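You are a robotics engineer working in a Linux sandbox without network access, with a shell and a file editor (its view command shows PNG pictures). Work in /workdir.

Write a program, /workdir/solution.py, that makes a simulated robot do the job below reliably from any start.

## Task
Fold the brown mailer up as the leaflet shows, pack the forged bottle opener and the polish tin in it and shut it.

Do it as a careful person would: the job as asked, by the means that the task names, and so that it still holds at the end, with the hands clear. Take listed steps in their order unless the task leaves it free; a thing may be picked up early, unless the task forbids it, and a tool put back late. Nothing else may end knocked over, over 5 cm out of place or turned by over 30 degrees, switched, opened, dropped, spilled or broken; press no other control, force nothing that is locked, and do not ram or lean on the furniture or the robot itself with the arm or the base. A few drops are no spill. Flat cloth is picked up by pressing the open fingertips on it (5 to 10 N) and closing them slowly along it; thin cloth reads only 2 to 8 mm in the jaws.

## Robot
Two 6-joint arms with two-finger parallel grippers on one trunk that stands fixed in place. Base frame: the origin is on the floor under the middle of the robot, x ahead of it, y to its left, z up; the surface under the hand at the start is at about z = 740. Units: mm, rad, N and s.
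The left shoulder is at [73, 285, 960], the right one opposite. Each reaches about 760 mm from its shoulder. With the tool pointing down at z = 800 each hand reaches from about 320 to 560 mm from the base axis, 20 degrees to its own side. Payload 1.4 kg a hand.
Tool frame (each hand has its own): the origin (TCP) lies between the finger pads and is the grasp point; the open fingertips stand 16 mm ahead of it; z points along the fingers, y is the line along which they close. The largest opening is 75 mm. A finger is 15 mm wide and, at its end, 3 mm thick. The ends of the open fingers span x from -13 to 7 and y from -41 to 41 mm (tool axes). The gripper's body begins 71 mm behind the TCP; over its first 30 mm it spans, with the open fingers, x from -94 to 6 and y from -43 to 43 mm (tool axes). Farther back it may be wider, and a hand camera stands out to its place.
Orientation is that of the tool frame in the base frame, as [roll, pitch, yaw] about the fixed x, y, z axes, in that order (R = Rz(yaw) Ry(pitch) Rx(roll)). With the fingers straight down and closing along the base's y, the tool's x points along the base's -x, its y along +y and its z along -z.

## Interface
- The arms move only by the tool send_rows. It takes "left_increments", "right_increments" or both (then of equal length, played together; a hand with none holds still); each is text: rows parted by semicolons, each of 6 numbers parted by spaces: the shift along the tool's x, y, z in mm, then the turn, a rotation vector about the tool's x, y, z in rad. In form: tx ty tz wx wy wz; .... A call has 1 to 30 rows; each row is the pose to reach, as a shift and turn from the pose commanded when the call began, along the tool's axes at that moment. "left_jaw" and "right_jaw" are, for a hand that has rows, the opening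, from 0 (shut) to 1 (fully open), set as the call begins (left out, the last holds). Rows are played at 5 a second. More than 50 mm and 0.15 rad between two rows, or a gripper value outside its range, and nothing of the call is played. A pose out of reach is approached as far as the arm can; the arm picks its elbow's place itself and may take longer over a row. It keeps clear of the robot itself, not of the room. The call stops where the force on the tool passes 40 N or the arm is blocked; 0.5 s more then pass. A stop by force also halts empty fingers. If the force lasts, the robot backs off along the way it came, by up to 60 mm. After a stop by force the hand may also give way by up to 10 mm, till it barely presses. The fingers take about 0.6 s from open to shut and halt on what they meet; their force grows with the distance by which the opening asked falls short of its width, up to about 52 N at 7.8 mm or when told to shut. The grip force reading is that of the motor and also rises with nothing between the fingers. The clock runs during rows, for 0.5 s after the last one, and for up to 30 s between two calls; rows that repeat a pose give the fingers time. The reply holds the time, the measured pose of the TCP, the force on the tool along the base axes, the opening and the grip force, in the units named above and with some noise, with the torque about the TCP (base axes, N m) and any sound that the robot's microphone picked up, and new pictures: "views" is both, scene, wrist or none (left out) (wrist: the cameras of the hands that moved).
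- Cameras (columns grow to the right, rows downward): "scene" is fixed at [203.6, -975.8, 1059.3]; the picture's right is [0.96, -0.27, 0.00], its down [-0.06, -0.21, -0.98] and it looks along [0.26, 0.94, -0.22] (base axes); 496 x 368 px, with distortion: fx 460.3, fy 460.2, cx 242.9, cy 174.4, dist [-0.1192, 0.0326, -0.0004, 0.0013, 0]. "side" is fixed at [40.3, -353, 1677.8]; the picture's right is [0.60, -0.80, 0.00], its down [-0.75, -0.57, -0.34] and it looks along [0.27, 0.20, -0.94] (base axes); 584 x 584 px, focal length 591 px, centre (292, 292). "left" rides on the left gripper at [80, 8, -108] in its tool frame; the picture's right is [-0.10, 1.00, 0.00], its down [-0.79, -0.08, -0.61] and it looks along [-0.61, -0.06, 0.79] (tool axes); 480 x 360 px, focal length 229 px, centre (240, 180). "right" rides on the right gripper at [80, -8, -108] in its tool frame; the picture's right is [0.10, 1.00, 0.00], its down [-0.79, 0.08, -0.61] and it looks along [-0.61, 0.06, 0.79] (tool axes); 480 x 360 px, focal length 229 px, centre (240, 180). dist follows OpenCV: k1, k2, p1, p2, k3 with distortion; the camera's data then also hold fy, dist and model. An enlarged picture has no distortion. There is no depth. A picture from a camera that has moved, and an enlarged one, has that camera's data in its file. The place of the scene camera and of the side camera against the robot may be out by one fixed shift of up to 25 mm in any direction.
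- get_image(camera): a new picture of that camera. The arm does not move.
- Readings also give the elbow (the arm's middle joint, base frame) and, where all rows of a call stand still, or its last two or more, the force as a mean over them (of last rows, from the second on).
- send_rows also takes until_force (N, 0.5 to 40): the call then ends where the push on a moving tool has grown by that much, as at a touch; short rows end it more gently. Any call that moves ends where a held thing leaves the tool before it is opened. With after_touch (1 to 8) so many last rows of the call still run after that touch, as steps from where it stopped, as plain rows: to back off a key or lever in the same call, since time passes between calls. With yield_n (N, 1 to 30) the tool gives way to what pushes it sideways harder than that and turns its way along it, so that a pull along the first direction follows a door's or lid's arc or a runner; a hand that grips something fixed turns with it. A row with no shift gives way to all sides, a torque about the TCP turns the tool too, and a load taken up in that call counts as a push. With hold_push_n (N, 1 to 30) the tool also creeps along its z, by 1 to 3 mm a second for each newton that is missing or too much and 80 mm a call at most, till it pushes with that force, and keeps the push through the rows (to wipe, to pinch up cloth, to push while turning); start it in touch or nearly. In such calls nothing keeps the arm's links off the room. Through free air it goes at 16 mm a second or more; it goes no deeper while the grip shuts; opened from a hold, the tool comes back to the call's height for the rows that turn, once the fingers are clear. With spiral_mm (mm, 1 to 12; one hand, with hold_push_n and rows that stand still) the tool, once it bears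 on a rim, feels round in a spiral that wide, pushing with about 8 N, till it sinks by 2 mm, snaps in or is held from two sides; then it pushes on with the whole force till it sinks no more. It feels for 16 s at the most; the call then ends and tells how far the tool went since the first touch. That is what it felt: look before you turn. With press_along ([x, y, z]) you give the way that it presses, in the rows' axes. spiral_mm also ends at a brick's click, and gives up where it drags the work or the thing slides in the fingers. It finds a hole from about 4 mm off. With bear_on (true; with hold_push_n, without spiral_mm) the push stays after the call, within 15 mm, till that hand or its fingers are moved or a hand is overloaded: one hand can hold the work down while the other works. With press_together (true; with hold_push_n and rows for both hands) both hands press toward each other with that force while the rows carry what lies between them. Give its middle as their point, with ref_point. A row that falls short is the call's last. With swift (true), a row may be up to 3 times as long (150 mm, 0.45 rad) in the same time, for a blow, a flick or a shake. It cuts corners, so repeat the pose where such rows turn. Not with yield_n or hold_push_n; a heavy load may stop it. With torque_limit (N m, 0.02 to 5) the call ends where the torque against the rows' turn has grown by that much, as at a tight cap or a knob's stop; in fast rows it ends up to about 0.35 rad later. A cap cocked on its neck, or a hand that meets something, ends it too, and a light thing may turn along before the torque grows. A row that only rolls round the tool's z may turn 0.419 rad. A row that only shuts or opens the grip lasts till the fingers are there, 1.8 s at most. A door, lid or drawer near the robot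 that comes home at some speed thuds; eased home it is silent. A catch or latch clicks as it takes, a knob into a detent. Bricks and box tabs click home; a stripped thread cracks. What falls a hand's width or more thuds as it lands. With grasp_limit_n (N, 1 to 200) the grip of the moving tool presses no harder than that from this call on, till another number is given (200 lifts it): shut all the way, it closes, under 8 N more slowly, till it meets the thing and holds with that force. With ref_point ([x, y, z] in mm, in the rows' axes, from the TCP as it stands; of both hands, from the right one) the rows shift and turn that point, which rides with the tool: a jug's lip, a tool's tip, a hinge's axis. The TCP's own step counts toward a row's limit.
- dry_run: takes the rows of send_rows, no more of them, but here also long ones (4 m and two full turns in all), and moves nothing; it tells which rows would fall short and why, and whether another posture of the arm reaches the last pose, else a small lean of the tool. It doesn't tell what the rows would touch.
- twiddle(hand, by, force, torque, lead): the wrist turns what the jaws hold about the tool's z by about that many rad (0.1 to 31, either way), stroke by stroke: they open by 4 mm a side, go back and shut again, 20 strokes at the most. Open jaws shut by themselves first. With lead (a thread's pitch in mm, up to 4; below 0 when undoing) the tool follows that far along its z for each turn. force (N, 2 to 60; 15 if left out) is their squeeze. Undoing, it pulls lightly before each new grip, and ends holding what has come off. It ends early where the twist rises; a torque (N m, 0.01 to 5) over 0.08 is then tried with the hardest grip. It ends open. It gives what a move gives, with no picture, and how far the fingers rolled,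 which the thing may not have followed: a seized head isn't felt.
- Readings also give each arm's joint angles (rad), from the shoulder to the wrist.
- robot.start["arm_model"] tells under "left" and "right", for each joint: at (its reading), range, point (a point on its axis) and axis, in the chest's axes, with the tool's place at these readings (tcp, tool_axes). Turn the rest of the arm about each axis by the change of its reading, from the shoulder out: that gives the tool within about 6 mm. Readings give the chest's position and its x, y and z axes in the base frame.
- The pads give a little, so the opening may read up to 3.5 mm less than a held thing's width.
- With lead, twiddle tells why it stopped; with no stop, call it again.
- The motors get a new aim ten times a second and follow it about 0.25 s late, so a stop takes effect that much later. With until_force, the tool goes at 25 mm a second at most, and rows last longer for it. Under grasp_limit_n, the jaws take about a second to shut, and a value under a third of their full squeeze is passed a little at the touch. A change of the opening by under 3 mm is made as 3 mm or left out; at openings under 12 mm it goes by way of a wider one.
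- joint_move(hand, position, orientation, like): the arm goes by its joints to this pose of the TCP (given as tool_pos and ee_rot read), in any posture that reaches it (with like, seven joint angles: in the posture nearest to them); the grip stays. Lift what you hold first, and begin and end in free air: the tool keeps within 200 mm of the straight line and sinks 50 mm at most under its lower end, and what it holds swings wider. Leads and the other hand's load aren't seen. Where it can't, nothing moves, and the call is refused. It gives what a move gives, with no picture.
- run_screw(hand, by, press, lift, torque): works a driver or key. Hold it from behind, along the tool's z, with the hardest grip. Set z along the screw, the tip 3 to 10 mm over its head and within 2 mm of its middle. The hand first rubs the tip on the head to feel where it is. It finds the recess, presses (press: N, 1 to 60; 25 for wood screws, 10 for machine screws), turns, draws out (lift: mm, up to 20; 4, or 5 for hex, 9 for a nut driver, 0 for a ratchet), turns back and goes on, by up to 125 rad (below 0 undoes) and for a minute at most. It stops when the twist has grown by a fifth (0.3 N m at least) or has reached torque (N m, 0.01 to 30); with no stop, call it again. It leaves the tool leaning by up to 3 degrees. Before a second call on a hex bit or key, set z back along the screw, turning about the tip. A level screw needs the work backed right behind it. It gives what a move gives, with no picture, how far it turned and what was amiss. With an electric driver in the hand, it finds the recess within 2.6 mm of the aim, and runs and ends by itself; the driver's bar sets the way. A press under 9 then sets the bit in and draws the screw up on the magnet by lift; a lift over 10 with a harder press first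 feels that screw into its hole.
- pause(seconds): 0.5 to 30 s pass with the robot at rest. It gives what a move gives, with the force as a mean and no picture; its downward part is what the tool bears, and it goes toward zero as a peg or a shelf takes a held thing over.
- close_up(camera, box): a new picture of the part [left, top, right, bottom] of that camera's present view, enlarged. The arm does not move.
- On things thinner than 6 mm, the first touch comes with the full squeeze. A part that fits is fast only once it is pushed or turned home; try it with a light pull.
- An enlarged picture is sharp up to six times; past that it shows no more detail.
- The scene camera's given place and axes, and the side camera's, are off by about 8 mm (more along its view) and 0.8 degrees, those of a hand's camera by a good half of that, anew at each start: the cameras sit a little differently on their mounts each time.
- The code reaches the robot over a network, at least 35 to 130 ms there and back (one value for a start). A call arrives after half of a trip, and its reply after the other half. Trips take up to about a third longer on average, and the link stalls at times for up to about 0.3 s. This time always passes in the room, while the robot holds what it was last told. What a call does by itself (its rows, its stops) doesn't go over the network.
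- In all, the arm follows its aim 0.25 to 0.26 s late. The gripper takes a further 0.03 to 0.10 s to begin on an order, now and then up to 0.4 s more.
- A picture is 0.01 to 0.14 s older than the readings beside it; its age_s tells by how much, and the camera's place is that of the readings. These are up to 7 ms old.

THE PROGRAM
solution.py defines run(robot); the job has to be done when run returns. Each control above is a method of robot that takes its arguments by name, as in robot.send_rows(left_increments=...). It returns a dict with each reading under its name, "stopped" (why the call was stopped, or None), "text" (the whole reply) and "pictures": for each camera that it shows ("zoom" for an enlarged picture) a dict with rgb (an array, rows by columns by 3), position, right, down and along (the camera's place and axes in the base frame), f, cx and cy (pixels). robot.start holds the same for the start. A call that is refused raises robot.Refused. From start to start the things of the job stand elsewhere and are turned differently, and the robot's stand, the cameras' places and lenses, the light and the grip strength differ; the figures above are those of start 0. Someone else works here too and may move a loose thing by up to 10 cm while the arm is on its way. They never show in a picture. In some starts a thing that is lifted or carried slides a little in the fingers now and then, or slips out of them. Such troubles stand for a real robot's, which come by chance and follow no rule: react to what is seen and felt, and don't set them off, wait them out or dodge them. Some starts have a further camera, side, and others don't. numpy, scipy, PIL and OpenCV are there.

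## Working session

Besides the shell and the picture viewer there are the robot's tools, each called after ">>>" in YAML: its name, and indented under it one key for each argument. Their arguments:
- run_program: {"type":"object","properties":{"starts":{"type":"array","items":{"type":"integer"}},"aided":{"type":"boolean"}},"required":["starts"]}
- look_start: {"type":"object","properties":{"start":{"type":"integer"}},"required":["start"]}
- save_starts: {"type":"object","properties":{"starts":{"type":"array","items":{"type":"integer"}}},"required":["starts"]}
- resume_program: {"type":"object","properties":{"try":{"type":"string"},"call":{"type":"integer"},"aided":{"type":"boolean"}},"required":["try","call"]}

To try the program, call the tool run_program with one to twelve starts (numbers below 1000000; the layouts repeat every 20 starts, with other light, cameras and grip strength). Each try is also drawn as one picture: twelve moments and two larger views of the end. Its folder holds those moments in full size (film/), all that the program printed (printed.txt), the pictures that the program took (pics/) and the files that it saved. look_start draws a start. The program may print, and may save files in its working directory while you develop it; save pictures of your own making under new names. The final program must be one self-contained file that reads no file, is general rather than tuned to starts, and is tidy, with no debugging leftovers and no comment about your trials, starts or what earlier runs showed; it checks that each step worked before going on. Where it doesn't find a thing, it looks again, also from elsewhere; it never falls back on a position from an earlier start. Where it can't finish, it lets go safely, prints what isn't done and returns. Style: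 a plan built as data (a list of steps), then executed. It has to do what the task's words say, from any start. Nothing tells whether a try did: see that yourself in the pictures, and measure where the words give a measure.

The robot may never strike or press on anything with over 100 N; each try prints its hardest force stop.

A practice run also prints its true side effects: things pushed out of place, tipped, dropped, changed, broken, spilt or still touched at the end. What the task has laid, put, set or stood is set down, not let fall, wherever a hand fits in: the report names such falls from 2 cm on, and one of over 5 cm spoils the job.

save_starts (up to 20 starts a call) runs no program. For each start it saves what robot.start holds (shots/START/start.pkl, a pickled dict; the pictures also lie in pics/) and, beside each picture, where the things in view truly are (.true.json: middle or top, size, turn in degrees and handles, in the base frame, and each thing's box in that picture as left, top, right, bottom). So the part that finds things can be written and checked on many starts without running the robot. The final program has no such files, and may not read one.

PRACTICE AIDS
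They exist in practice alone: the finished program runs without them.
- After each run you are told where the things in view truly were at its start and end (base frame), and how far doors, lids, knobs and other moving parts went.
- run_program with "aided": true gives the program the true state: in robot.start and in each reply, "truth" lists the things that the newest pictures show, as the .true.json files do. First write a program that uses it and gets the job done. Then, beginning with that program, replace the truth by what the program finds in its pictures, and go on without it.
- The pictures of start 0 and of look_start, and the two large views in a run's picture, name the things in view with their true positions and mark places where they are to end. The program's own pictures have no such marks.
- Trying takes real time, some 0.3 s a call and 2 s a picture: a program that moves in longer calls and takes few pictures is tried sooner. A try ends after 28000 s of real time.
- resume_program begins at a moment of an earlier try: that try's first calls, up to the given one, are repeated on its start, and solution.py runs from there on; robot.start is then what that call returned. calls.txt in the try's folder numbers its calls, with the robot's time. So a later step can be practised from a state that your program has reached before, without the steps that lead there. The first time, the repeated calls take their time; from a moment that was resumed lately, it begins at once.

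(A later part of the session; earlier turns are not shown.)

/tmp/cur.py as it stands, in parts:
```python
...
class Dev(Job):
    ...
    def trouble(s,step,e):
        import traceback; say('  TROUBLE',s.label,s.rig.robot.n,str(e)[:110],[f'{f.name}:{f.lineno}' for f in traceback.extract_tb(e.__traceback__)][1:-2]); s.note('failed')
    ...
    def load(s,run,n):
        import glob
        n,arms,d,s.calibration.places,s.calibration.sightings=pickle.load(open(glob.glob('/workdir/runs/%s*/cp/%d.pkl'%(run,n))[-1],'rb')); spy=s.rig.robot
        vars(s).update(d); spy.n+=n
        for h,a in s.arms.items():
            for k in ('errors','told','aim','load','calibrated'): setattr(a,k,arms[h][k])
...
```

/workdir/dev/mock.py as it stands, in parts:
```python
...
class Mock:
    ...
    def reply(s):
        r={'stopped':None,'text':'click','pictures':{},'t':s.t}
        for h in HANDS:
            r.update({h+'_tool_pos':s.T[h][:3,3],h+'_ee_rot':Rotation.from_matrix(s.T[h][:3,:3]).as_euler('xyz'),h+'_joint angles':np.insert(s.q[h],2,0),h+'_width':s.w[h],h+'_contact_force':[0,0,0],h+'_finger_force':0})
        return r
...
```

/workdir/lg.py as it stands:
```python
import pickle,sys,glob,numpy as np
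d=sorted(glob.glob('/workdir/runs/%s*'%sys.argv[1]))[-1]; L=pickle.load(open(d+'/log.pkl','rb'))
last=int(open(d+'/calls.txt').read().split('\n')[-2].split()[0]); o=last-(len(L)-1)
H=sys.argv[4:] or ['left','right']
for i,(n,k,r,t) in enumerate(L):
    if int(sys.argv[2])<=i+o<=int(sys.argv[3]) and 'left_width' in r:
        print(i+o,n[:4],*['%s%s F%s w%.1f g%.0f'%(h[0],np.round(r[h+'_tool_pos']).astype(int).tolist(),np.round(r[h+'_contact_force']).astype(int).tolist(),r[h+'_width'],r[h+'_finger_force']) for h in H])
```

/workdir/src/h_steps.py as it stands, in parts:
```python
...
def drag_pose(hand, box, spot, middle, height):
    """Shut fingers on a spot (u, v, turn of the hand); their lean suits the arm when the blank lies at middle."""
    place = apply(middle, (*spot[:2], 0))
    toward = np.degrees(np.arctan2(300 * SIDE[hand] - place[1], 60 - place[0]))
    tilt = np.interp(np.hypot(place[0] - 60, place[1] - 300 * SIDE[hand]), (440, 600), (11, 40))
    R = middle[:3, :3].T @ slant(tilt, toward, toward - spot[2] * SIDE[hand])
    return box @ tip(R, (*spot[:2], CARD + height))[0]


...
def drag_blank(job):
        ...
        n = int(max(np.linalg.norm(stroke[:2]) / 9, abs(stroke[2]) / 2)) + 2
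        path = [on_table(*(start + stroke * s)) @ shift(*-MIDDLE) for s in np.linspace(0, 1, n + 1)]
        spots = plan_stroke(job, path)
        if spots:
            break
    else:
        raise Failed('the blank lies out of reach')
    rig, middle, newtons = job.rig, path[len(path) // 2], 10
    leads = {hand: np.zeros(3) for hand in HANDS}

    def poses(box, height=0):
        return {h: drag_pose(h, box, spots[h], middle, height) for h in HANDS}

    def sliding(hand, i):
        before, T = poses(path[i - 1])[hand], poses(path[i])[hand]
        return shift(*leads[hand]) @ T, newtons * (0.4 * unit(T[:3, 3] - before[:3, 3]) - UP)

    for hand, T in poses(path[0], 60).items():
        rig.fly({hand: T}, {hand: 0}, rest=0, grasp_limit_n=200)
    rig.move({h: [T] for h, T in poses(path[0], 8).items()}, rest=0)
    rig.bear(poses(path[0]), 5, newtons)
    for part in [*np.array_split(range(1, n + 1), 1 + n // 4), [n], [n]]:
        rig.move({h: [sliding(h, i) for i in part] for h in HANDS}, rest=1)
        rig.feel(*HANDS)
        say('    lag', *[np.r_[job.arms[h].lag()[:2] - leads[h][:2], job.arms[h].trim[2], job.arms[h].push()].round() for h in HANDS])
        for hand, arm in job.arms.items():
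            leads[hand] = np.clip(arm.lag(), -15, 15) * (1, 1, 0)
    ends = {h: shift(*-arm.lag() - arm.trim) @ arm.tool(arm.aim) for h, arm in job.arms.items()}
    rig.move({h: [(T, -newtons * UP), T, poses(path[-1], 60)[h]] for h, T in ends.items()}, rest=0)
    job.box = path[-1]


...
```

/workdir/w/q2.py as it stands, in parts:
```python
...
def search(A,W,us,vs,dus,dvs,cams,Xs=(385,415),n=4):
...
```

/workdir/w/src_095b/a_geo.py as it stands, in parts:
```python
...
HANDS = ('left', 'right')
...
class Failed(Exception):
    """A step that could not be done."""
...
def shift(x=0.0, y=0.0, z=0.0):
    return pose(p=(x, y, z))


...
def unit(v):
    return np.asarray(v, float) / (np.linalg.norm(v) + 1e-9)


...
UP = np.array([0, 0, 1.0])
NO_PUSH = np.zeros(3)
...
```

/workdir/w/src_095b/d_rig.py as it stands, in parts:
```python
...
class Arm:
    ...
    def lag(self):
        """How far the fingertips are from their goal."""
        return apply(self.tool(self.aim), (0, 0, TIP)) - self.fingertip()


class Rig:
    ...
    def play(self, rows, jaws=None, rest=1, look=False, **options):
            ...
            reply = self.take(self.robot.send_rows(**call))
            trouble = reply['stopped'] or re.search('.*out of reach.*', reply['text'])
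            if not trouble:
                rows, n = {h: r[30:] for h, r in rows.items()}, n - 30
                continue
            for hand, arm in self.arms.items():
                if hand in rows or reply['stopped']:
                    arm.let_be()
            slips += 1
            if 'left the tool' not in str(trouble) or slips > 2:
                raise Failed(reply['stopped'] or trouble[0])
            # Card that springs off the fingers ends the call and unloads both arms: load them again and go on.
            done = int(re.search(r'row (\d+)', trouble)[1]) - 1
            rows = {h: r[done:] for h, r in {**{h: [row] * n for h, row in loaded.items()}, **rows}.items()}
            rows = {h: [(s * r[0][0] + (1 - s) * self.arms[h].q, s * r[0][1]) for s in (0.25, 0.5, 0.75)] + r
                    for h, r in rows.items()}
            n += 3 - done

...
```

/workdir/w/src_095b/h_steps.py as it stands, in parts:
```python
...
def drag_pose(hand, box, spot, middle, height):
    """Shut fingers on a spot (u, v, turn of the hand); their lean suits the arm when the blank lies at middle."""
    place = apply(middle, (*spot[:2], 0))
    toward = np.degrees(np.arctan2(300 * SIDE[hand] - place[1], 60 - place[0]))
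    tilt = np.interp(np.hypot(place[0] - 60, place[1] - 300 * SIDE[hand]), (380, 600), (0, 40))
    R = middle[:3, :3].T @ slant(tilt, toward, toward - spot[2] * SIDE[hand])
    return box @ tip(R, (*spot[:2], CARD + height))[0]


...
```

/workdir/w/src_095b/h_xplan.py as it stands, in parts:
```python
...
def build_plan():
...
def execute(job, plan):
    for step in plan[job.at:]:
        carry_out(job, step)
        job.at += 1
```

```bash
cd /workdir; for x in "46 95 100" "51 117 122" "55 27 32" "55 43 48" "56 35 40" "56 51 59"; do set -- $x; echo "-- $1"; python3 lg.py 096_start$1 $2 $3; done; grep -B3 -A2 'limit' runs/096_start56/say.txt | cut -c1-150 | head; sed -n 8,16p runs/096_start56/say.txt | cut -c1-150
```

```text
-- 46
95 send l[273, 162, 822] F[0, 0, 2] w0.0 g44 r[313, -203, 819] F[2, 0, -1] w0.0 g42
96 send l[272, 162, 769] F[1, -1, 1] w0.0 g45 r[311, -204, 767] F[1, 0, 2] w0.0 g42
97 send l[269, 164, 760] F[-2, 1, 6] w0.0 g44 r[308, -204, 757] F[-2, -1, 8] w0.0 g42
98 send l[268, 164, 760] F[0, -1, 15] w0.0 g44 r[308, -204, 756] F[-1, 1, 16] w0.0 g42
99 send l[274, 168, 759] F[-9, -5, 23] w0.0 g45 r[306, -202, 756] F[2, -5, 14] w0.0 g42
100 send l[279, 171, 760] F[-4, 0, 5] w0.0 g0 r[307, -200, 758] F[-1, -1, 1] w0.0 g42
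-- 51
117 send l[271, 174, 820] F[0, 0, 1] w0.0 g45 r[315, -199, 819] F[0, -1, 2] w0.0 g45
118 send l[270, 174, 767] F[-2, 1, 1] w0.0 g45 r[313, -199, 766] F[-3, -1, 2] w0.0 g45
119 send l[267, 176, 758] F[-2, 1, 6] w0.0 g45 r[309, -200, 757] F[0, -1, 2] w0.0 g44
120 send l[266, 176, 758] F[0, -1, 14] w0.0 g45 r[309, -200, 756] F[-1, -1, 9] w0.0 g45
121 send l[274, 183, 758] F[-6, -5, 16] w0.0 g46 r[298, -195, 756] F[5, -2, 8] w0.0 g44
122 send l[279, 186, 759] F[0, -1, 3] w0.0 g0 r[293, -194, 757] F[0, -1, -2] w0.0 g45
-- 55
27 send l[352, 182, 824] F[0, 1, 0] w0.0 g37 r[295, -169, 824] F[3, 1, -2] w0.0 g42
28 send l[351, 183, 771] F[0, 0, 1] w0.0 g37 r[294, -170, 771] F[0, 0, 2] w0.0 g43
29 send l[345, 185, 760] F[-2, 1, 5] w0.0 g38 r[291, -171, 761] F[-1, 0, 14] w0.0 g43
30 send l[344, 184, 760] F[1, -1, 15] w0.0 g37 r[290, -171, 761] F[-1, 1, 19] w0.0 g43
31 send l[330, 179, 760] F[5, 2, 8] w0.0 g37 r[293, -177, 761] F[-5, 5, 24] w0.0 g42
32 send l[325, 177, 762] F[-2, 1, 1] w0.0 g37 r[295, -177, 762] F[-1, 2, 6] w0.0 g42
-- 55
43 send l[332, 178, 824] F[0, 0, 1] w0.0 g44 r[298, -172, 825] F[-1, -1, 2] w0.0 g46
44 send l[330, 181, 771] F[-1, -1, 2] w0.0 g44 r[297, -175, 772] F[-1, 0, 2] w0.0 g46
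45 send l[326, 183, 760] F[-1, -1, 10] w0.0 g44 r[292, -176, 761] F[-4, -1, 13] w0.0 g46
46 send l[325, 183, 759] F[-3, -1, 15] w0.0 g44 r[292, -176, 761] F[-3, -1, 19] w0.0 g46
47 send l[321, 180, 759] F[5, 2, 13] w0.0 g44 r[293, -179, 761] F[-7, 8, 22] w0.0 g45
48 send l[321, 179, 761] F[-1, 2, 2] w0.0 g43 r[294, -179, 762] F[-4, 0, 7] w0.4 g2
-- 56
35 send l[305, 172, 824] F[1, -1, 1] w0.0 g46 r[268, -191, 820] F[0, 0, 2] w0.0 g46
36 send l[304, 173, 773] F[-2, 1, 2] w0.0 g47 r[269, -194, 770] F[-1, 1, 2] w0.0 g46
37 send l[299, 174, 762] F[-1, 1, 3] w0.0 g46 r[264, -194, 759] F[0, -1, 2] w0.0 g46
38 send l[298, 173, 761] F[0, -1, 13] w0.0 g46 r[263, -194, 758] F[0, 0, 8] w0.0 g46
39 send l[297, 178, 760] F[-2, -7, 19] w0.0 g46 r[271, -194, 758] F[-7, 0, 14] w0.0 g46
40 send l[300, 177, 761] F[-1, -1, 7] w0.0 g46 r[270, -194, 759] F[0, 0, 3] w0.0 g0
-- 56
51 send l[304, 174, 826] F[0, 0, 2] w0.0 g44 r[272, -191, 821] F[1, 0, 1] w0.0 g41
52 send l[304, 173, 773] F[0, 1, 2] w0.0 g44 r[271, -191, 766] F[0, 0, 1] w0.0 g42
53 send l[297, 174, 762] F[-1, 0, 1] w0.0 g45 r[266, -192, 758] F[-1, 0, 10] w0.0 g41
54 send l[297, 175, 761] F[0, -1, 11] w0.0 g45 r[266, -193, 757] F[-2, 0, 23] w0.0 g41
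55 send l[296, 178, 760] F[-1, -4, 15] w0.0 g45 r[270, -193, 758] F[-8, 2, 26] w0.0 g41
56 send l[296, 180, 760] F[0, -7, 15] w0.0 g45 r[273, -192, 758] F[-10, 2, 29] w0.0 g41
57 send l[295, 182, 759] F[-3, -11, 18] w0.0 g45 r[273, -190, 758] F[-10, -2, 26] w0.0 g41
58 send l[296, 182, 759] F[-5, -10, 20] w0.0 g45 r[273, -190, 758] F[-11, -2, 26] w0.0 g42
59 send l[302, 182, 823] F[0, -1, -2] w0.0 g45 r[303, -186, 816] F[0, 0, -3] w0.0 g41
NOT park t #0 n=29 t=57
OK  locate t #0 n=33 t=67 tin [388. 376. -14.] true [389.0, 375.0, 750.0] -117.0 0
    lag [  1.   4.  -1.   0.   5. -11.] [ 20.   8.  -2.   9.   1. -18.]
  !! 40 stopped in row 3 (right hand): the force on the tool passed its limit at 40 N (the reading []
  TROUBLE bring_home 40 stopped in row 3 (right hand): the force on the tool passed its limit at 40 N (the readings are from after the ['bring_home:15
NOT bring_home #0 n=49 t=98 0.91 [290.  -8. -95.] err [ 0.5 -0.1 -0.1]
    lag [  2.   6.  -0.   1.   6. -14.] [ 22.   6.  -2.  10.  -0. -24.]
  TROUBLE bring_home 40 stopped in row 3 (right hand): the force on the tool passed its limit at 40 N (the readings are from after the ['bring_home:15
NOT bring_home #0 n=49 t=98 0.91 [290.  -8. -95.] err [ 0.5 -0.1 -0.1]
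    lag [  2.   6.  -0.   1.   6. -14.] [ 22.   6.  -2.  10.  -0. -24.]
    lag [  2.   9.  -1.   1.   8. -12.] [ 43.  13.  -2.  15.   1. -29.]
    lag [  2.   9.  -1.   3.  11. -15.] [ 43.  13.  -2.  15.   2. -29.]
    lag [  1.   9.  -0.   3.  11. -16.] [ 43.  13.  -2.  15.   3. -28.]
NOT bring_home #1 n=60 t=114 0.90 [290.  -8. -95.] err [0.7 0.9 0.1]
    lag [  2.   2.  -1.   0.   5. -11.] [  6.   2.  -1.   6.   1. -13.]
    lag [  2.   6.  -2.   1.   6. -13.] [ 20.   6.  -2.  11.   0. -24.]
```

```bash
cd /workdir; cat > w/t16.py <<'E'
import pickle,glob,numpy as np,re,collections,sys
C=collections.Counter()
for d in sorted(glob.glob('/workdir/runs/09[56]_*')):
    L=pickle.load(open(d+'/log.pkl','rb')); w={}; tgt={'left':75,'right':75}
    for i,(n,k,r,t) in enumerate(L):
        if n=='send_rows' and 'left the tool' in (r['stopped'] or ''):
            h=re.search(r'\((\w+) hand',r['stopped'])[1]; j=k.get(h+'_jaw')
            C[(t[:16], 'none' if j is None else 'open' if j*75>tgt[h]+.01 else 'same' if j*75>tgt[h]-.01 else 'close', round(w[h]), None if j is None else round(j*75))]+=1
        for h in tgt:
            if h+'_jaw' in k: tgt[h]=k[h+'_jaw']*75
            if h+'_width' in r: w[h]=r[h+'_width']
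    del L
for k,v in sorted(C.items(),key=str): print(k,v)
E
python3 w/t16.py; cat rt.py | head -20; python3 rt.py 096 "creased 45 55 65 pinched" | head -40 | cut -c1-200
```

```text
('pack t', 'none', 48, None) 1
('roll_first_side ', 'close', 12, 9) 2
('roll_first_side ', 'close', 13, 9) 3
('roll_first_side ', 'close', 14, 9) 2
('roll_first_side ', 'none', 22, None) 16
('roll_first_side ', 'none', 23, None) 1
('roll_second_side', 'close', 11, 9) 1
('roll_second_side', 'close', 12, 9) 2
('roll_second_side', 'close', 13, 9) 2
('roll_second_side', 'close', 14, 9) 2
('roll_second_side', 'close', 48, 22) 1
('roll_second_side', 'none', 22, None) 2
('roll_second_side', 'none', 23, None) 4
('shut 0 124 [ 2. ', 'close', 28, 26) 1
('shut 0 124 [ 3. ', 'close', 28, 26) 1
('shut 0 124 [ 6. ', 'close', 27, 26) 1
('shut 0 124 [ 6. ', 'close', 28, 26) 1
('shut 0 124 [0. 1', 'close', 27, 26) 1
('shut 0 124 [2. 0', 'close', 28, 26) 2
('shut 0 124 [3. 0', 'close', 28, 26) 2
('shut 0 124 [3. 1', 'close', 28, 26) 2
('shut 0 124 [3. 1', 'same', 25, 26) 1
('shut 12 130 [ 0.', 'close', 25, 25) 1
('shut 12 130 [ 1.', 'close', 25, 25) 1
('shut 12 130 [ 1.', 'close', 26, 25) 2
('shut 12 130 [ 2.', 'close', 26, 25) 1
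('shut 12 130 [-1.', 'close', 25, 25) 1
('shut 120', 'close', 44, 27) 2
('shut 35 132 [-5.', 'close', 25, 24) 3
('shut 35 132 [-6.', 'close', 25, 24) 4
('shut 35 132 [-7.', 'close', 25, 24) 1
('shut 75 116 [ -6', 'none', 31, None) 1
('shut 75 116 [-4.', 'none', 32, None) 1
('shut 75 116 [-5.', 'none', 31, None) 1
('shut 75 116 [-5.', 'none', 32, None) 1
('shut 75 116 [-6.', 'none', 32, None) 2
('shut 75 116 [-7.', 'none', 32, None) 2
import re,sys,glob
for d in sorted(glob.glob('runs/%s*'%sys.argv[1])):
    row=[]
    for l in open(d+'/say.txt'):
        w=l.split()
        if not w: continue
        if w[0] in sys.argv[2].split() and 'outer' in l:
            hands=[h for h in re.findall(r'([lr])\[([^\]]*)\]\[([^\]]*)\](\d+)',l) if abs(int(h[1].split()[1]))<25 and abs(int(h[1].split()[0]))>50]
            if not hands: continue
            h=hands[0]; S=h[0].upper(); g=lambda k:(re.search(r'\b'+k+r' (-?\d+)',l) or [0,'-'])[1]
            if w[0] in('eased','down','pinched'): row.append(w[0][0]+g(S+'rim')+('(%s)'%h[3] if int(h[3])>11 else ''))
            else: row.append('%s:%s/%s/%s%s'%(w[0][:2],g(S+'outer'),g(S+'rim'),g(S+'inner'),'E' if max(int(g(S+e+' ear').replace('-','0')) for e in('front','back'))>96 else ''))
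        elif 'click' in l and row: row.append('CLICK')
        elif w[0] in('OK','NOT') and 'roll' in w[1]: print(d[-7:].strip('_sta'),w[1][5],*row,w[0]); row=[]
rt40 f cr:90/70/29 45:90/98/36 NOT
rt40 f cr:87/88/36 45:90/98/42 55:90/98/50 65:90/98/57 p72 CLICK OK
rt40 s cr:90/71/36 45:90/99/41 55:90/99/50 65:90/99/54 p68 CLICK OK
rt41 f cr:89/90/27 45:90/96/37 NOT
rt41 f cr:87/87/45 45:91/98/45 55:90/99/56 65:90/98/56 p69 CLICK OK
rt41 s cr:90/81/25 45:90/99/34 55:90/99/47 65:90/99/55 p70 CLICK OK
rt42 f cr:90/68/28 45:90/95/38 55:90/98/48 65:90/99/56 p74 CLICK OK
rt42 s cr:90/63/26 45:90/99/35 55:90/99/48 65:90/99/52 p73 CLICK OK
rt43 f cr:88/88/33 45:90/95/39 55:90/98/49 65:90/98/55 p70 p79 CLICK OK
rt43 s cr:90/72/28 45:90/99/36 55:90/99/46 65:90/99/52 p70 CLICK OK
rt46 f cr:90/72/30 NOT
rt46 f cr:89/84/30 45:90/91/40 55:90/96/49 65:90/98/53 p69 CLICK OK
rt46 s cr:90/69/29 45:90/99/34 55:90/99/47 65:90/99/52 p70 CLICK OK
rt48 f cr:90/72/29 45:90/95/38 55:90/98/50 65:90/98/54 p70 p70 CLICK OK
rt48 s cr:89/74/33 45:90/99/33 55:90/99/46 65:90/99/52 p71 p71 p70 CLICK p80 OK
rt49 f cr:90/67/33 45:90/96/37 55:90/98/50 65:90/99/53 p70 CLICK OK
rt49 s cr:90/70/28 45:90/99/35 55:90/99/48 65:89/98/56 p69 CLICK OK
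rt51 f cr:90/78/29 45:90/94/37 55:90/98/48 65:90/99/54 p72 CLICK OK
rt51 s cr:90/72/32 45:90/99/39 55:90/99/50 65:90/99/52 p70 CLICK p80 OK
rt52 f cr:90/72/27 45:90/93/38 55:90/99/49 65:90/98/54 p70 CLICK OK
rt52 s cr:90/64/38 45:90/99/41 55:90/99/49 65:90/99/54 p69 CLICK OK
rt55 f cr:90/70/29 45:90/94/38 55:90/97/48 65:89/98/56 p76 CLICK OK
rt55 s cr:90/67/30 45:90/99/39 55:90/99/51 65:90/99/53 p68 CLICK OK
rt56 f cr:89/72/33 NOT
rt56 f cr:90/79/29 45:91/88/46E 55:91/91/63 65:90/94/58 p68 CLICK OK
rt56 s cr:90/71/31 45:90/99/36 55:90/99/48 65:90/99/52 p70 CLICK OK
rt57 f cr:90/80/25 45:90/94/41 55:90/97/52 65:90/98/56 p70 CLICK OK
rt57 s cr:90/55/46 45:90/99/43 55:90/99/52 65:90/99/54 p69 p80 CLICK OK
```

```bash
cd /workdir; python3 - <<'E'
import re
p='src/d_rig.py'; s=open(p).read()
old=s[s.index("            # Card that springs off the fingers"):s.index("            rows = {h: r[done:] for h, r in {**")]
new='''            # Card that springs off the fingers ends the call and unloads both arms: load them again and go on,
            # from the second time on with the jaws a little wider.
            row, hand = re.search(r'row (\\d+) \\((\\w+)', trouble).groups()
            done, jaws = int(row) - 1, {hand: self.arms[hand].width + 3.5} if slips > 1 else jaws
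'''
s=s.replace(old,new); open(p,'w').write(s)
p='src/h_steps.py'; s=open(p).read()
s=s.replace("(440, 600), (11, 40))","(380, 600), (0, 40))")
s=s.replace("""        return shift(*leads[hand]) @ T, newtons * (0.4 * unit(T[:3, 3] - before[:3, 3]) - UP)
""","""        return T, newtons * (0.65 * unit(T[:3, 3] - before[:3, 3]) - UP) + extra[hand]
""")
s=s.replace("    leads = {hand: np.zeros(3) for hand in HANDS}\n","    extra = dict.fromkeys(HANDS, NO_PUSH)\n")
s=s.replace("job.arms[h].lag()[:2] - leads[h][:2]","job.arms[h].lag()[:2]")
s=s.replace("            leads[hand] = np.clip(arm.lag(), -15, 15) * (1, 1, 0)\n","            extra[hand] = np.clip(extra[hand] + arm.lag() / 6, -4, 4) * (1, 1, 0)\n")
open(p,'w').write(s)
E
grep -n "def drag_blank" -A38 src/h_steps.py | tail -26; grep -h "left the tool" runs/09[56]*/say.txt | sed -E 's/[0-9]+/N/g' | sort | uniq -c
cat > dev/drag.py <<'E'
def main(job):
    job.stop='learn the arms'
    execute(job,build_plan())
E
./mk.sh dev/drag.py
```

```text
95-    extra = dict.fromkeys(HANDS, NO_PUSH)
96-
97-    def poses(box, height=0):
98-        return {h: drag_pose(h, box, spots[h], middle, height) for h in HANDS}
99-
100-    def sliding(hand, i):
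101-        before, T = poses(path[i - 1])[hand], poses(path[i])[hand]
102-        return T, newtons * (0.65 * unit(T[:3, 3] - before[:3, 3]) - UP) + extra[hand]
103-
104-    for hand, T in poses(path[0], 60).items():
105-        rig.fly({hand: T}, {hand: 0}, rest=0, grasp_limit_n=200)
106-    rig.move({h: [T] for h, T in poses(path[0], 8).items()}, rest=0)
107-    rig.bear(poses(path[0]), 5, newtons)
108-    for part in [*np.array_split(range(1, n + 1), 1 + n // 4), [n], [n]]:
109-        rig.move({h: [sliding(h, i) for i in part] for h in HANDS}, rest=1)
110-        rig.feel(*HANDS)
111-        say('    lag', *[np.r_[job.arms[h].lag()[:2], job.arms[h].trim[2], job.arms[h].push()].round() for h in HANDS])
112-        for hand, arm in job.arms.items():
113-            extra[hand] = np.clip(extra[hand] + arm.lag() / 6, -4, 4) * (1, 1, 0)
114-    ends = {h: shift(*-arm.lag() - arm.trim) @ arm.tool(arm.aim) for h, arm in job.arms.items()}
115-    rig.move({h: [(T, -newtons * UP), T, poses(path[-1], 60)[h]] for h, T in ends.items()}, rest=0)
116-    job.box = path[-1]
117-
118-
119-def lift_side_flap(job, side):
120-    hold = Hold(lean(46, 20, -60), -130, 35, 22)
     53   !! N stopped in row N (left hand): the held thing left the tool; the commanded pose is now the  []
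      8   !! N stopped in row N (left hand): the held thing left the tool; the commanded pose is now the []
     14   !! N stopped in row N (right hand): the held thing left the tool; the commanded pose is now the []
      4   TROUBLE roll_first_side N stopped in row N (left hand): the held thing left the tool; the commanded pose is now the measured one ['roll_first_side:N', 'roll:N', 'turn_inner_wall:N', 'move:N']
```

```bash
cd /workdir; python3 - <<'E'
p='src/d_rig.py'; s=open(p).read()
a=s.index("            slips += 1\n"); b=s.index("            rows = {h: r[done:] for h, r in {**")
s=s[:a]+'''            slip, slips = re.search(r'row (\\d+) \\((\\w+) hand\\): the held thing left', str(trouble)), slips + 1
            if not slip or slips > 2:
                raise Failed(reply['stopped'] or trouble[0])
            # Card that springs off the fingers ends the call and unloads both arms: load them again and go on,
            # the second time with the jaws a little wider.
            done = int(slip[1]) - 1
            if slips > 1:
                jaws = {slip[2]: self.arms[slip[2]].width + 3.5}
'''+s[b:]
open(p,'w').write(s)
E
./mk.sh dev/drag.py; grep -n "def play" -A42 src/d_rig.py | tail -22
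```

```text
171-                continue
172-            for hand, arm in self.arms.items():
173-                if hand in rows or reply['stopped']:
174-                    arm.let_be()
175-            slip, slips = re.search(r'row (\d+) \((\w+) hand\): the held thing left', str(trouble)), slips + 1
176-            if not slip or slips > 2:
177-                raise Failed(reply['stopped'] or trouble[0])
178-            # Card that springs off the fingers ends the call and unloads both arms: load them again and go on,
179-            # the second time with the jaws a little wider.
180-            done = int(slip[1]) - 1
181-            if slips > 1:
182-                jaws = {slip[2]: self.arms[slip[2]].width + 3.5}
183-            rows = {h: r[done:] for h, r in {**{h: [row] * n for h, row in loaded.items()}, **rows}.items()}
184-            rows = {h: [(s * r[0][0] + (1 - s) * self.arms[h].q, s * r[0][1]) for s in (0.25, 0.5, 0.75)] + r
185-                    for h, r in rows.items()}
186-            n += 3 - done
187-
188-    def move(self, goals, jaws=None, step=25.0, turn=6.0, **options):
189-        self.play({h: self.line(h, g, step, turn) for h, g in goals.items()}, jaws, **options)
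190-
191-    def fly(self, goals, jaws=None, **options):
192-        """Moves by the joints, through free air."""
```

>>> run_program:
  starts: [46,55,56,37,38,40]
  aided: true

```text
start 46: the program ran to its end; ended at 173 s after 95 calls; force stops 0; side effects: none; picture: runs/097_start46/film.png
truly, at the start (base frame, mm): brown mailer middle [508.0, 122.0, 741.0], turned 79.0 degrees; forged bottle opener middle [523.0, -261.0, 750.0], turned -133.0 degrees; brown mailer inside top [505.0, 123.0, 743.0], turned 79.0 degrees; polish tin middle [617.0, 430.0, 750.0], turned -136.0 degrees; brown mailer right lid wing middle [366.0, 258.0, 741.0], turned to 0.0 degrees (shut 90.0, open 0.0); brown mailer tuck flap middle [271.0, 169.0, 741.0], turned to -0.0 degrees (shut 90.0, open 0.0); brown mailer right back ear middle [451.0, 255.0, 741.0], turned to 0.0 degrees (shut 90.0, open 0.0)
truly, at the end (base frame, mm): brown mailer middle [303.0, -11.0, 742.0], turned -90.0 degrees; forged bottle opener middle [523.0, -261.0, 750.0], turned -133.0 degrees; brown mailer inside top [307.0, -11.0, 743.0], turned -90.0 degrees; polish tin middle [390.0, 426.0, 750.0], turned -136.0 degrees; brown mailer left inner wall middle [301.0, 173.0, 742.0], turned to -0.0 degrees (shut 90.0, open 0.0); brown mailer right inner wall middle [304.0, -196.0, 742.0], turned to 0.4 degrees (shut 90.0, open 0.0); brown mailer right wall top middle [304.0, -166.0, 742.0], turned to -0.3 degrees (shut 90.0, open 0.0); brown mailer left wall top middle [301.0, 144.0, 742.0], turned to 0.7 degrees (shut 90.0, open 0.0); brown mailer right front ear middle [222.0, -132.0, 742.0], turned to 0.1 degrees (shut 90.0, open 0.0); brown mailer right outer wall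 middle [304.0, -136.0, 742.0], turned to -0.0 degrees (shut 90.0, open 0.0); brown mailer left outer wall middle [302.0, 114.0, 742.0], turned to 0.0 degrees (shut 90.0, open 0.0); brown mailer left front ear middle [220.0, 108.0, 742.0], turned to 0.2 degrees (shut 90.0, open 0.0); brown mailer right back ear middle [385.0, -130.0, 742.0], turned to 0.3 degrees (shut 90.0, open 0.0); brown mailer left back ear middle [383.0, 109.0, 742.0], turned to 0.0 degrees (shut 90.0, open 0.0); brown mailer front wall middle [220.0, -12.0, 742.0], turned to 0.1 degrees (shut 90.0, open 0.0); brown mailer left lid wing middle [468.0, 96.0, 742.0], turned to 0.5 degrees (shut 90.0, open 0.0)
truly, parts that move: brown mailer right lid wing turns from 90 (shut) to 0 (open) degrees: 0 at the start, 0 to 0.3 on the way, 0.3 at the end; brown mailer tuck flap turns from 90 (shut) to 0 (open) degrees: -0 at the start, -0.1 to 0.4 on the way, -0 at the end; brown mailer right back ear turns from 90 (shut) to 0 (open) degrees: 0 at the start, 0 to 0.3 on the way, 0.3 at the end; brown mailer lid turns from 90 (shut) to 0 (open) degrees: -0 at the start, -0.1 to -0 on the way, 0 at the end; brown mailer back wall turns from 90 (shut) to 0 (open) degrees: -0 at the start, -0.1 to -0 on the way, -0 at the end; brown mailer left lid wing turns from 90 (shut) to 0 (open) degrees: 0 at the start, 0 to 0.5 on the way, 0.5 at the end; brown mailer right outer wall turns from 90 (shut) to 0 (open) degrees: -0 at the start, -0 to 0.2 on the way, -0 at the end; brown mailer left back ear turns from 90 (shut) to 0 (open) degrees: 0 at the start, -0.1 to 0.3 on the way, 0 at the end

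start 55: the program ran to its end; ended at 55 s after 25 calls; force stops 0; side effects: none; picture: runs/097_start55/film.png
truly, at the start (base frame, mm): brown mailer middle [355.0, -3.0, 741.0], turned -125.0 degrees; forged bottle opener middle [337.0, -317.0, 750.0], turned -11.0 degrees; brown mailer inside top [358.0, -5.0, 743.0], turned -125.0 degrees; polish tin middle [284.0, 318.0, 750.0], turned -5.0 degrees; brown mailer right outer wall middle [283.0, -105.0, 741.0], turned to -0.0 degrees (shut 90.0, open 0.0); brown mailer right back ear middle [353.0, -148.0, 741.0], turned to 0.0 degrees (shut 90.0, open 0.0); brown mailer right wall top middle [266.0, -129.0, 741.0], turned to 0.0 degrees (shut 90.0, open 0.0); brown mailer left front ear middle [358.0, 142.0, 741.0], turned to -0.0 degrees (shut 90.0, open 0.0); brown mailer right inner wall middle [249.0, -153.0, 741.0], turned to 0.0 degrees (shut 90.0, open 0.0); brown mailer front wall middle [288.0, 45.0, 741.0], turned to 0.0 degrees (shut 90.0, open 0.0); brown mailer right front ear middle [219.0, -53.0, 741.0], turned to -0.0 degrees (shut 90.0, open 0.0); brown mailer left outer wall middle [427.0, 99.0, 741.0], turned to -0.0 degrees (shut 90.0, open 0.0); brown mailer back wall middle [423.0, -51.0, 741.0], turned to -0.0 degrees (shut 90.0, open 0.0); brown mailer left wall top middle [445.0, 123.0, 741.0], turned to 0.0 degrees (shut 90.0, open 0.0); brown mailer right lid wing middle [429.0, -186.0, 741.0], turned to 0.0 degrees (shut 90.0, open 0.0); brown mailer left inner wall middle [462.0, 147.0, 741.0], turned to 0.0 degrees (shut 90.0, open 0.0)
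truly, at the end (base frame, mm): brown mailer middle [320.0, 9.0, 742.0], turned -93.0 degrees; forged bottle opener middle [337.0, -317.0, 750.0], turned -11.0 degrees; brown mailer inside top [324.0, 9.0, 743.0], turned -93.0 degrees; polish tin middle [284.0, 318.0, 750.0], turned -5.0 degrees; brown mailer left inner wall middle [330.0, 193.0, 742.0], turned to 0.4 degrees (shut 90.0, open 0.0); brown mailer right inner wall middle [311.0, -175.0, 742.0], turned to -0.0 degrees (shut 90.0, open 0.0); brown mailer left wall top middle [328.0, 164.0, 742.0], turned to -0.4 degrees (shut 90.0, open 0.0); brown mailer left front ear middle [245.0, 133.0, 742.0], turned to 0.0 degrees (shut 90.0, open 0.0); brown mailer right wall top middle [312.0, -145.0, 742.0], turned to -0.0 degrees (shut 90.0, open 0.0); brown mailer left outer wall middle [327.0, 134.0, 742.0], turned to -0.0 degrees (shut 90.0, open 0.0); brown mailer right outer wall middle [314.0, -116.0, 742.0], turned to 0.1 degrees (shut 90.0, open 0.0); brown mailer right front ear middle [233.0, -106.0, 742.0], turned to 0.2 degrees (shut 90.0, open 0.0); brown mailer left back ear middle [408.0, 124.0, 742.0], turned to 0.0 degrees (shut 90.0, open 0.0); brown mailer right back ear middle [396.0, -114.0, 742.0], turned to 0.0 degrees (shut 90.0, open 0.0); brown mailer front wall middle [238.0, 14.0, 742.0], turned to 0.2 degrees (shut 90.0, open 0.0); brown mailer right lid wing middle [480.0, -105.0, 742.0], turned to 0.1 degrees (shut 90.0, open 0.0)
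truly, parts that move: brown mailer right outer wall turns from 90 (shut) to 0 (open) degrees: -0 at the start, -0 to 0.1 on the way, 0.1 at the end; brown mailer right back ear turns from 90 (shut) to 0 (open) degrees: 0 at the start, -0.1 to 0 on the way, 0 at the end; brown mailer right wall top turns from 90 (shut) to 0 (open) degrees: 0 at the start, 0 to 0 on the way, -0 at the end; brown mailer left front ear turns from 90 (shut) to 0 (open) degrees: -0 at the start, -0 to -0 on the way, 0 at the end; brown mailer right inner wall turns from 90 (shut) to 0 (open) degrees: 0 at the start, 0 to 0 on the way, -0 at the end; brown mailer front wall turns from 90 (shut) to 0 (open) degrees: 0 at the start, 0 to 0.2 on the way, 0.2 at the end; brown mailer right front ear turns from 90 (shut) to 0 (open) degrees: -0 at the start, -0 to 0.2 on the way, 0.2 at the end; brown mailer left outer wall turns from 90 (shut) to 0 (open) degrees: -0 at the start, -0 to -0 on the way, -0 at the end

start 56: the program ran to its end; ended at 87 s after 44 calls; force stops 0; side effects: none; picture: runs/097_start56/film.png
truly, at the start (base frame, mm): brown mailer middle [290.0, -8.0, 741.0], turned -96.0 degrees; forged bottle opener middle [375.0, -376.0, 750.0], turned -163.0 degrees; brown mailer inside top [294.0, -8.0, 743.0], turned -96.0 degrees; polish tin middle [353.0, 273.0, 750.0], turned -117.0 degrees; brown mailer right back ear middle [360.0, -135.0, 741.0], turned to 0.0 degrees (shut 90.0, open 0.0); brown mailer right wall top middle [275.0, -162.0, 741.0], turned to 0.0 degrees (shut 90.0, open 0.0); brown mailer right inner wall middle [272.0, -191.0, 741.0], turned to 0.0 degrees (shut 90.0, open 0.0); brown mailer right outer wall middle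 [278.0, -132.0, 741.0], turned to -0.0 degrees (shut 90.0, open 0.0); brown mailer right lid wing middle [445.0, -130.0, 741.0], turned to 0.0 degrees (shut 90.0, open 0.0); brown mailer left outer wall middle [303.0, 116.0, 741.0], turned to -0.0 degrees (shut 90.0, open 0.0); brown mailer left front ear middle [221.0, 119.0, 741.0], turned to -0.0 degrees (shut 90.0, open 0.0); brown mailer left wall top middle [305.0, 146.0, 741.0], turned to 0.0 degrees (shut 90.0, open 0.0); brown mailer front wall middle [208.0, 0.0, 741.0], turned to 0.0 degrees (shut 90.0, open 0.0); brown mailer left inner wall middle [308.0, 175.0, 741.0], turned to 0.0 degrees (shut 90.0, open 0.0); brown mailer left back ear middle [383.0, 103.0, 741.0], turned to 0.0 degrees (shut 90.0, open 0.0); brown mailer right front ear middle [197.0, -119.0, 741.0], turned to -0.0 degrees (shut 90.0, open 0.0)
truly, at the end (base frame, mm): brown mailer middle [305.0, 2.0, 742.0], turned -90.0 degrees; forged bottle opener middle [375.0, -376.0, 750.0], turned -163.0 degrees; brown mailer inside top [309.0, 2.0, 743.0], turned -90.0 degrees; polish tin middle [390.0, 375.0, 750.0], turned -117.0 degrees; brown mailer right inner wall middle [306.0, -182.0, 742.0], turned to 0.2 degrees (shut 90.0, open 0.0); brown mailer left inner wall middle [305.0, 186.0, 742.0], turned to 0.3 degrees (shut 90.0, open 0.0); brown mailer right wall top middle [306.0, -153.0, 742.0], turned to -0.2 degrees (shut 90.0, open 0.0); brown mailer left wall top middle [305.0, 157.0, 742.0], turned to -0.3 degrees (shut 90.0, open 0.0); brown mailer right front ear middle [224.0, -117.0, 742.0], turned to 0.0 degrees (shut 90.0, open 0.0); brown mailer right outer wall middle [305.0, -123.0, 742.0], turned to 0.0 degrees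 (shut 90.0, open 0.0); brown mailer left front ear middle [223.0, 122.0, 742.0], turned to 0.0 degrees (shut 90.0, open 0.0); brown mailer left outer wall middle [305.0, 127.0, 742.0], turned to 0.0 degrees (shut 90.0, open 0.0); brown mailer right back ear middle [387.0, -117.0, 742.0], turned to 0.0 degrees (shut 90.0, open 0.0); brown mailer left back ear middle [387.0, 122.0, 742.0], turned to 0.0 degrees (shut 90.0, open 0.0); brown mailer front wall middle [223.0, 2.0, 742.0], turned to 0.0 degrees (shut 90.0, open 0.0); brown mailer right lid wing middle [471.0, -104.0, 742.0], turned to 0.0 degrees (shut 90.0, open 0.0)
truly, parts that move: brown mailer right back ear turns from 90 (shut) to 0 (open) degrees: 0 at the start, 0 to 0 on the way, 0 at the end; brown mailer right wall top turns from 90 (shut) to 0 (open) degrees: 0 at the start, -0.2 to 0 on the way, -0.2 at the end; brown mailer right inner wall turns from 90 (shut) to 0 (open) degrees: 0 at the start, 0 to 0.2 on the way, 0.2 at the end; brown mailer right outer wall turns from 90 (shut) to 0 (open) degrees: -0 at the start, -0 to -0 on the way, 0 at the end; brown mailer right lid wing turns from 90 (shut) to 0 (open) degrees: 0 at the start, 0 to 0 on the way, 0 at the end; brown mailer left outer wall turns from 90 (shut) to 0 (open) degrees: -0 at the start, -0 to -0 on the way, 0 at the end; brown mailer left front ear turns from 90 (shut) to 0 (open) degrees: -0 at the start, -0 to -0 on the way, 0 at the end; brown mailer left wall top turns from 90 (shut) to 0 (open) degrees: 0 at the start, -0.3 to 0 on the way, -0.3 at the end

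start 37: the program ran to its end; ended at 59 s after 27 calls; force stops 1, the hardest at 40 N; side effects: none; picture: runs/097_start37/film.png
truly, at the start (base frame, mm): brown mailer middle [316.0, 44.0, 741.0], turned -97.0 degrees; forged bottle opener middle [301.0, -338.0, 750.0], turned 132.0 degrees; brown mailer inside top [320.0, 44.0, 743.0], turned -97.0 degrees; polish tin middle [479.0, 299.0, 750.0], turned -37.0 degrees; brown mailer right wall top middle [297.0, -110.0, 741.0], turned to 0.0 degrees (shut 90.0, open 0.0); brown mailer right outer wall middle [301.0, -80.0, 741.0], turned to -0.0 degrees (shut 90.0, open 0.0); brown mailer left outer wall middle [331.0, 168.0, 741.0], turned to -0.0 degrees (shut 90.0, open 0.0); brown mailer right inner wall middle [294.0, -139.0, 741.0], turned to 0.0 degrees (shut 90.0, open 0.0); brown mailer right back ear middle [383.0, -85.0, 741.0], turned to 0.0 degrees (shut 90.0, open 0.0); brown mailer left wall top middle [335.0, 198.0, 741.0], turned to 0.0 degrees (shut 90.0, open 0.0); brown mailer left front ear middle [250.0, 173.0, 741.0], turned to -0.0 degrees (shut 90.0, open 0.0); brown mailer left back ear middle [412.0, 153.0, 741.0], turned to 0.0 degrees (shut 90.0, open 0.0); brown mailer right front ear middle [220.0, -65.0, 741.0], turned to -0.0 degrees (shut 90.0, open 0.0); brown mailer left inner wall middle [339.0, 227.0, 741.0], turned to 0.0 degrees (shut 90.0, open 0.0); brown mailer front wall middle [234.0, 54.0, 741.0], turned to 0.0 degrees (shut 90.0, open 0.0); brown mailer back wall middle [399.0, 34.0, 741.0], turned to -0.0 degrees (shut 90.0, open 0.0)
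truly, at the end (base frame, mm): brown mailer middle [312.0, 18.0, 742.0], turned -93.0 degrees; forged bottle opener middle [301.0, -338.0, 750.0], turned 132.0 degrees; brown mailer inside top [316.0, 17.0, 743.0], turned -93.0 degrees; polish tin middle [479.0, 299.0, 750.0], turned -37.0 degrees; brown mailer right inner wall middle [302.0, -166.0, 741.0], turned to 0.2 degrees (shut 90.0, open 0.0); brown mailer right wall top middle [304.0, -137.0, 742.0], turned to -0.2 degrees (shut 90.0, open 0.0); brown mailer left inner wall middle [321.0, 202.0, 742.0], turned to 0.1 degrees (shut 90.0, open 0.0); brown mailer right outer wall middle [305.0, -107.0, 742.0], turned to 0.0 degrees (shut 90.0, open 0.0); brown mailer right front ear middle [224.0, -98.0, 742.0], turned to 0.1 degrees (shut 90.0, open 0.0); brown mailer left wall top middle [320.0, 172.0, 742.0], turned to -0.1 degrees (shut 90.0, open 0.0); brown mailer left front ear middle [236.0, 141.0, 742.0], turned to 0.0 degrees (shut 90.0, open 0.0); brown mailer left outer wall middle [318.0, 142.0, 742.0], turned to 0.0 degrees (shut 90.0, open 0.0); brown mailer right back ear middle [387.0, -106.0, 742.0], turned to 0.0 degrees (shut 90.0, open 0.0); brown mailer left back ear middle [400.0, 133.0, 742.0], turned to 0.0 degrees (shut 90.0, open 0.0); brown mailer front wall middle [229.0, 22.0, 742.0], turned to 0.1 degrees (shut 90.0, open 0.0); brown mailer right lid wing middle [472.0, -97.0, 742.0], turned to 0.0 degrees (shut 90.0, open 0.0)
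truly, parts that move: brown mailer right wall top turns from 90 (shut) to 0 (open) degrees: 0 at the start, -0.2 to 0 on the way, -0.2 at the end; brown mailer right outer wall turns from 90 (shut) to 0 (open) degrees: -0 at the start, -0 to -0 on the way, 0 at the end; brown mailer left outer wall turns from 90 (shut) to 0 (open) degrees: -0 at the start, -0 to -0 on the way, 0 at the end; brown mailer right inner wall turns from 90 (shut) to 0 (open) degrees: 0 at the start, 0 to 0.2 on the way, 0.2 at the end; brown mailer right back ear turns from 90 (shut) to 0 (open) degrees: 0 at the start, 0 to 0 on the way, 0 at the end; brown mailer left wall top turns from 90 (shut) to 0 (open) degrees: 0 at the start, -0.2 to 0 on the way, -0.1 at the end; brown mailer left front ear turns from 90 (shut) to 0 (open) degrees: -0 at the start, -0 to -0 on the way, 0 at the end; brown mailer left back ear turns from 90 (shut) to 0 (open) degrees: 0 at the start, 0 to 0 on the way, 0 at the end

start 38: the program ran to its end; ended at 101 s after 48 calls; force stops 0; side effects: none; picture: runs/097_start38/film.png
truly, at the start (base frame, mm): brown mailer middle [315.0, 104.0, 741.0], turned -107.0 degrees; forged bottle opener middle [204.0, -232.0, 750.0], turned -86.0 degrees; brown mailer inside top [319.0, 103.0, 743.0], turned -107.0 degrees; polish tin middle [509.0, 340.0, 750.0], turned -7.0 degrees; brown mailer right wall top middle [270.0, -44.0, 741.0], turned to 0.0 degrees (shut 90.0, open 0.0); brown mailer right inner wall middle [262.0, -72.0, 741.0], turned to 0.0 degrees (shut 90.0, open 0.0); brown mailer right outer wall middle [279.0, -16.0, 741.0], turned to -0.0 degrees (shut 90.0, open 0.0); brown mailer right back ear middle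 [359.0, -34.0, 741.0], turned to 0.0 degrees (shut 90.0, open 0.0); brown mailer right front ear middle [202.0, 13.0, 741.0], turned to -0.0 degrees (shut 90.0, open 0.0); brown mailer right lid wing middle [443.0, -46.0, 741.0], turned to 0.0 degrees (shut 90.0, open 0.0); brown mailer back wall middle [395.0, 80.0, 741.0], turned to -0.0 degrees (shut 90.0, open 0.0); brown mailer front wall middle [236.0, 128.0, 741.0], turned to 0.0 degrees (shut 90.0, open 0.0); brown mailer lid middle [473.0, 56.0, 741.0], turned to -0.0 degrees (shut 90.0, open 0.0); brown mailer left outer wall middle [351.0, 224.0, 741.0], turned to -0.0 degrees (shut 90.0, open 0.0); brown mailer tuck flap middle [547.0, 34.0, 741.0], turned to -0.0 degrees (shut 90.0, open 0.0); brown mailer left back ear middle [428.0, 195.0, 741.0], turned to 0.0 degrees (shut 90.0, open 0.0)
truly, at the end (base frame, mm): brown mailer middle [306.0, 15.0, 742.0], turned -92.0 degrees; forged bottle opener middle [400.0, -374.0, 750.0], turned -45.0 degrees; brown mailer inside top [310.0, 15.0, 743.0], turned -92.0 degrees; polish tin middle [509.0, 340.0, 750.0], turned -7.0 degrees; brown mailer left inner wall middle [313.0, 199.0, 742.0], turned to 0.3 degrees (shut 90.0, open 0.0); brown mailer left wall top middle [312.0, 169.0, 742.0], turned to -0.3 degrees (shut 90.0, open 0.0); brown mailer right inner wall middle [299.0, -169.0, 742.0], turned to 0.1 degrees (shut 90.0, open 0.0); brown mailer left front ear middle [229.0, 137.0, 742.0], turned to 0.1 degrees (shut 90.0, open 0.0); brown mailer left outer wall middle [311.0, 140.0, 742.0], turned to -0.0 degrees (shut 90.0, open 0.0); brown mailer right wall top middle [300.0, -140.0, 742.0], turned to -0.1 degrees (shut 90.0, open 0.0); brown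 mailer right outer wall middle [301.0, -110.0, 742.0], turned to 0.0 degrees (shut 90.0, open 0.0); brown mailer right front ear middle [220.0, -102.0, 742.0], turned to 0.0 degrees (shut 90.0, open 0.0); brown mailer left back ear middle [392.0, 131.0, 742.0], turned to 0.1 degrees (shut 90.0, open 0.0); brown mailer right back ear middle [383.0, -108.0, 742.0], turned to 0.1 degrees (shut 90.0, open 0.0); brown mailer front wall middle [223.0, 18.0, 742.0], turned to 0.2 degrees (shut 90.0, open 0.0); brown mailer left lid wing middle [476.0, 115.0, 742.0], turned to 0.1 degrees (shut 90.0, open 0.0)
truly, parts that move: brown mailer right wall top turns from 90 (shut) to 0 (open) degrees: 0 at the start, -0.2 to 0 on the way, -0.1 at the end; brown mailer right inner wall turns from 90 (shut) to 0 (open) degrees: 0 at the start, 0 to 0.2 on the way, 0.1 at the end; brown mailer right outer wall turns from 90 (shut) to 0 (open) degrees: -0 at the start, -0 to -0 on the way, 0 at the end; brown mailer right back ear turns from 90 (shut) to 0 (open) degrees: 0 at the start, 0 to 0.1 on the way, 0.1 at the end; brown mailer right front ear turns from 90 (shut) to 0 (open) degrees: -0 at the start, -0 to -0 on the way, 0 at the end; brown mailer right lid wing turns from 90 (shut) to 0 (open) degrees: 0 at the start, 0 to 0.1 on the way, 0.1 at the end; brown mailer back wall turns from 90 (shut) to 0 (open) degrees: -0 at the start, -0 to -0 on the way, -0 at the end; brown mailer front wall turns from 90 (shut) to 0 (open) degrees: 0 at the start, 0 to 0.2 on the way, 0.2 at the end

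start 40: the program ran to its end; ended at 191 s after 98 calls; force stops 3, the hardest at 40 N; side effects: none; picture: runs/097_start40/film.png
truly, at the start (base frame, mm): brown mailer middle [262.0, -146.0, 741.0], turned -121.0 degrees; forged bottle opener middle [541.0, -354.0, 750.0], turned -134.0 degrees; brown mailer inside top [266.0, -148.0, 743.0], turned -121.0 degrees; polish tin middle [397.0, 161.0, 750.0], turned -173.0 degrees; brown mailer left front ear middle [254.0, -2.0, 741.0], turned to -0.0 degrees (shut 90.0, open 0.0); brown mailer left wall top middle [342.0, -13.0, 741.0], turned to 0.0 degrees (shut 90.0, open 0.0); brown mailer left inner wall middle [357.0, 12.0, 741.0], turned to 0.0 degrees (shut 90.0, open 0.0); brown mailer left outer wall middle [326.0, -39.0, 741.0], turned to -0.0 degrees (shut 90.0, open 0.0); brown mailer front wall middle [191.0, -104.0, 741.0], turned to 0.0 degrees (shut 90.0, open 0.0); brown mailer left back ear middle [394.0, -85.0, 741.0], turned to 0.0 degrees (shut 90.0, open 0.0); brown mailer right back ear middle [271.0, -291.0, 741.0], turned to 0.0 degrees (shut 90.0, open 0.0); brown mailer right outer wall middle [198.0, -254.0, 741.0], turned to -0.0 degrees (shut 90.0, open 0.0); brown mailer right lid wing middle [351.0, -322.0, 741.0], turned to 0.0 degrees (shut 90.0, open 0.0); brown mailer right wall top middle [183.0, -279.0, 741.0], turned to 0.0 degrees (shut 90.0, open 0.0); brown mailer right inner wall middle [168.0, -304.0, 741.0], turned to 0.0 degrees (shut 90.0, open 0.0); brown mailer back wall middle [334.0, -189.0, 741.0], turned to -0.0 degrees (shut 90.0, open 0.0)
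truly, at the end (base frame, mm): brown mailer middle [298.0, -2.0, 742.0], turned -91.0 degrees; forged bottle opener middle [541.0, -354.0, 750.0], turned -134.0 degrees; brown mailer inside top [302.0, -2.0, 743.0], turned -91.0 degrees; polish tin middle [400.0, 373.0, 750.0], turned -173.0 degrees; brown mailer right inner wall middle [295.0, -186.0, 741.0], turned to 0.2 degrees (shut 90.0, open 0.0); brown mailer left inner wall middle [300.0, 183.0, 742.0], turned to 0.3 degrees (shut 90.0, open 0.0); brown mailer right wall top middle [296.0, -156.0, 742.0], turned to -0.2 degrees (shut 90.0, open 0.0); brown mailer left wall top middle [300.0, 153.0, 742.0], turned to -0.3 degrees (shut 90.0, open 0.0); brown mailer right outer wall middle [296.0, -127.0, 742.0], turned to 0.0 degrees (shut 90.0, open 0.0); brown mailer right front ear middle [214.0, -120.0, 742.0], turned to 0.2 degrees (shut 90.0, open 0.0); brown mailer left outer wall middle [299.0, 123.0, 742.0], turned to 0.0 degrees (shut 90.0, open 0.0); brown mailer left front ear middle [217.0, 119.0, 742.0], turned to 0.0 degrees (shut 90.0, open 0.0); brown mailer right back ear middle [378.0, -122.0, 742.0], turned to 0.1 degrees (shut 90.0, open 0.0); brown mailer left back ear middle [381.0, 117.0, 742.0], turned to 0.0 degrees (shut 90.0, open 0.0); brown mailer front wall middle [215.0, 0.0, 742.0], turned to 0.2 degrees (shut 90.0, open 0.0); brown mailer right lid wing middle [462.0, -110.0, 742.0], turned to 0.1 degrees (shut 90.0, open 0.0)
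truly, parts that move: brown mailer left front ear turns from 90 (shut) to 0 (open) degrees: -0 at the start, -0 to -0 on the way, 0 at the end; brown mailer left wall top turns from 90 (shut) to 0 (open) degrees: 0 at the start, -0.3 to 0 on the way, -0.3 at the end; brown mailer left inner wall turns from 90 (shut) to 0 (open) degrees: 0 at the start, 0 to 0.3 on the way, 0.3 at the end; brown mailer left outer wall turns from 90 (shut) to 0 (open) degrees: -0 at the start, -0.1 to -0 on the way, 0 at the end; brown mailer front wall turns from 90 (shut) to 0 (open) degrees: 0 at the start, 0 to 0.2 on the way, 0.2 at the end; brown mailer left back ear turns from 90 (shut) to 0 (open) degrees: 0 at the start, 0 to 0 on the way, 0 at the end; brown mailer right back ear turns from 90 (shut) to 0 (open) degrees: 0 at the start, -0.1 to 0.2 on the way, 0.1 at the end; brown mailer right outer wall turns from 90 (shut) to 0 (open) degrees: -0 at the start, -0 to 0.1 on the way, 0 at the end
```

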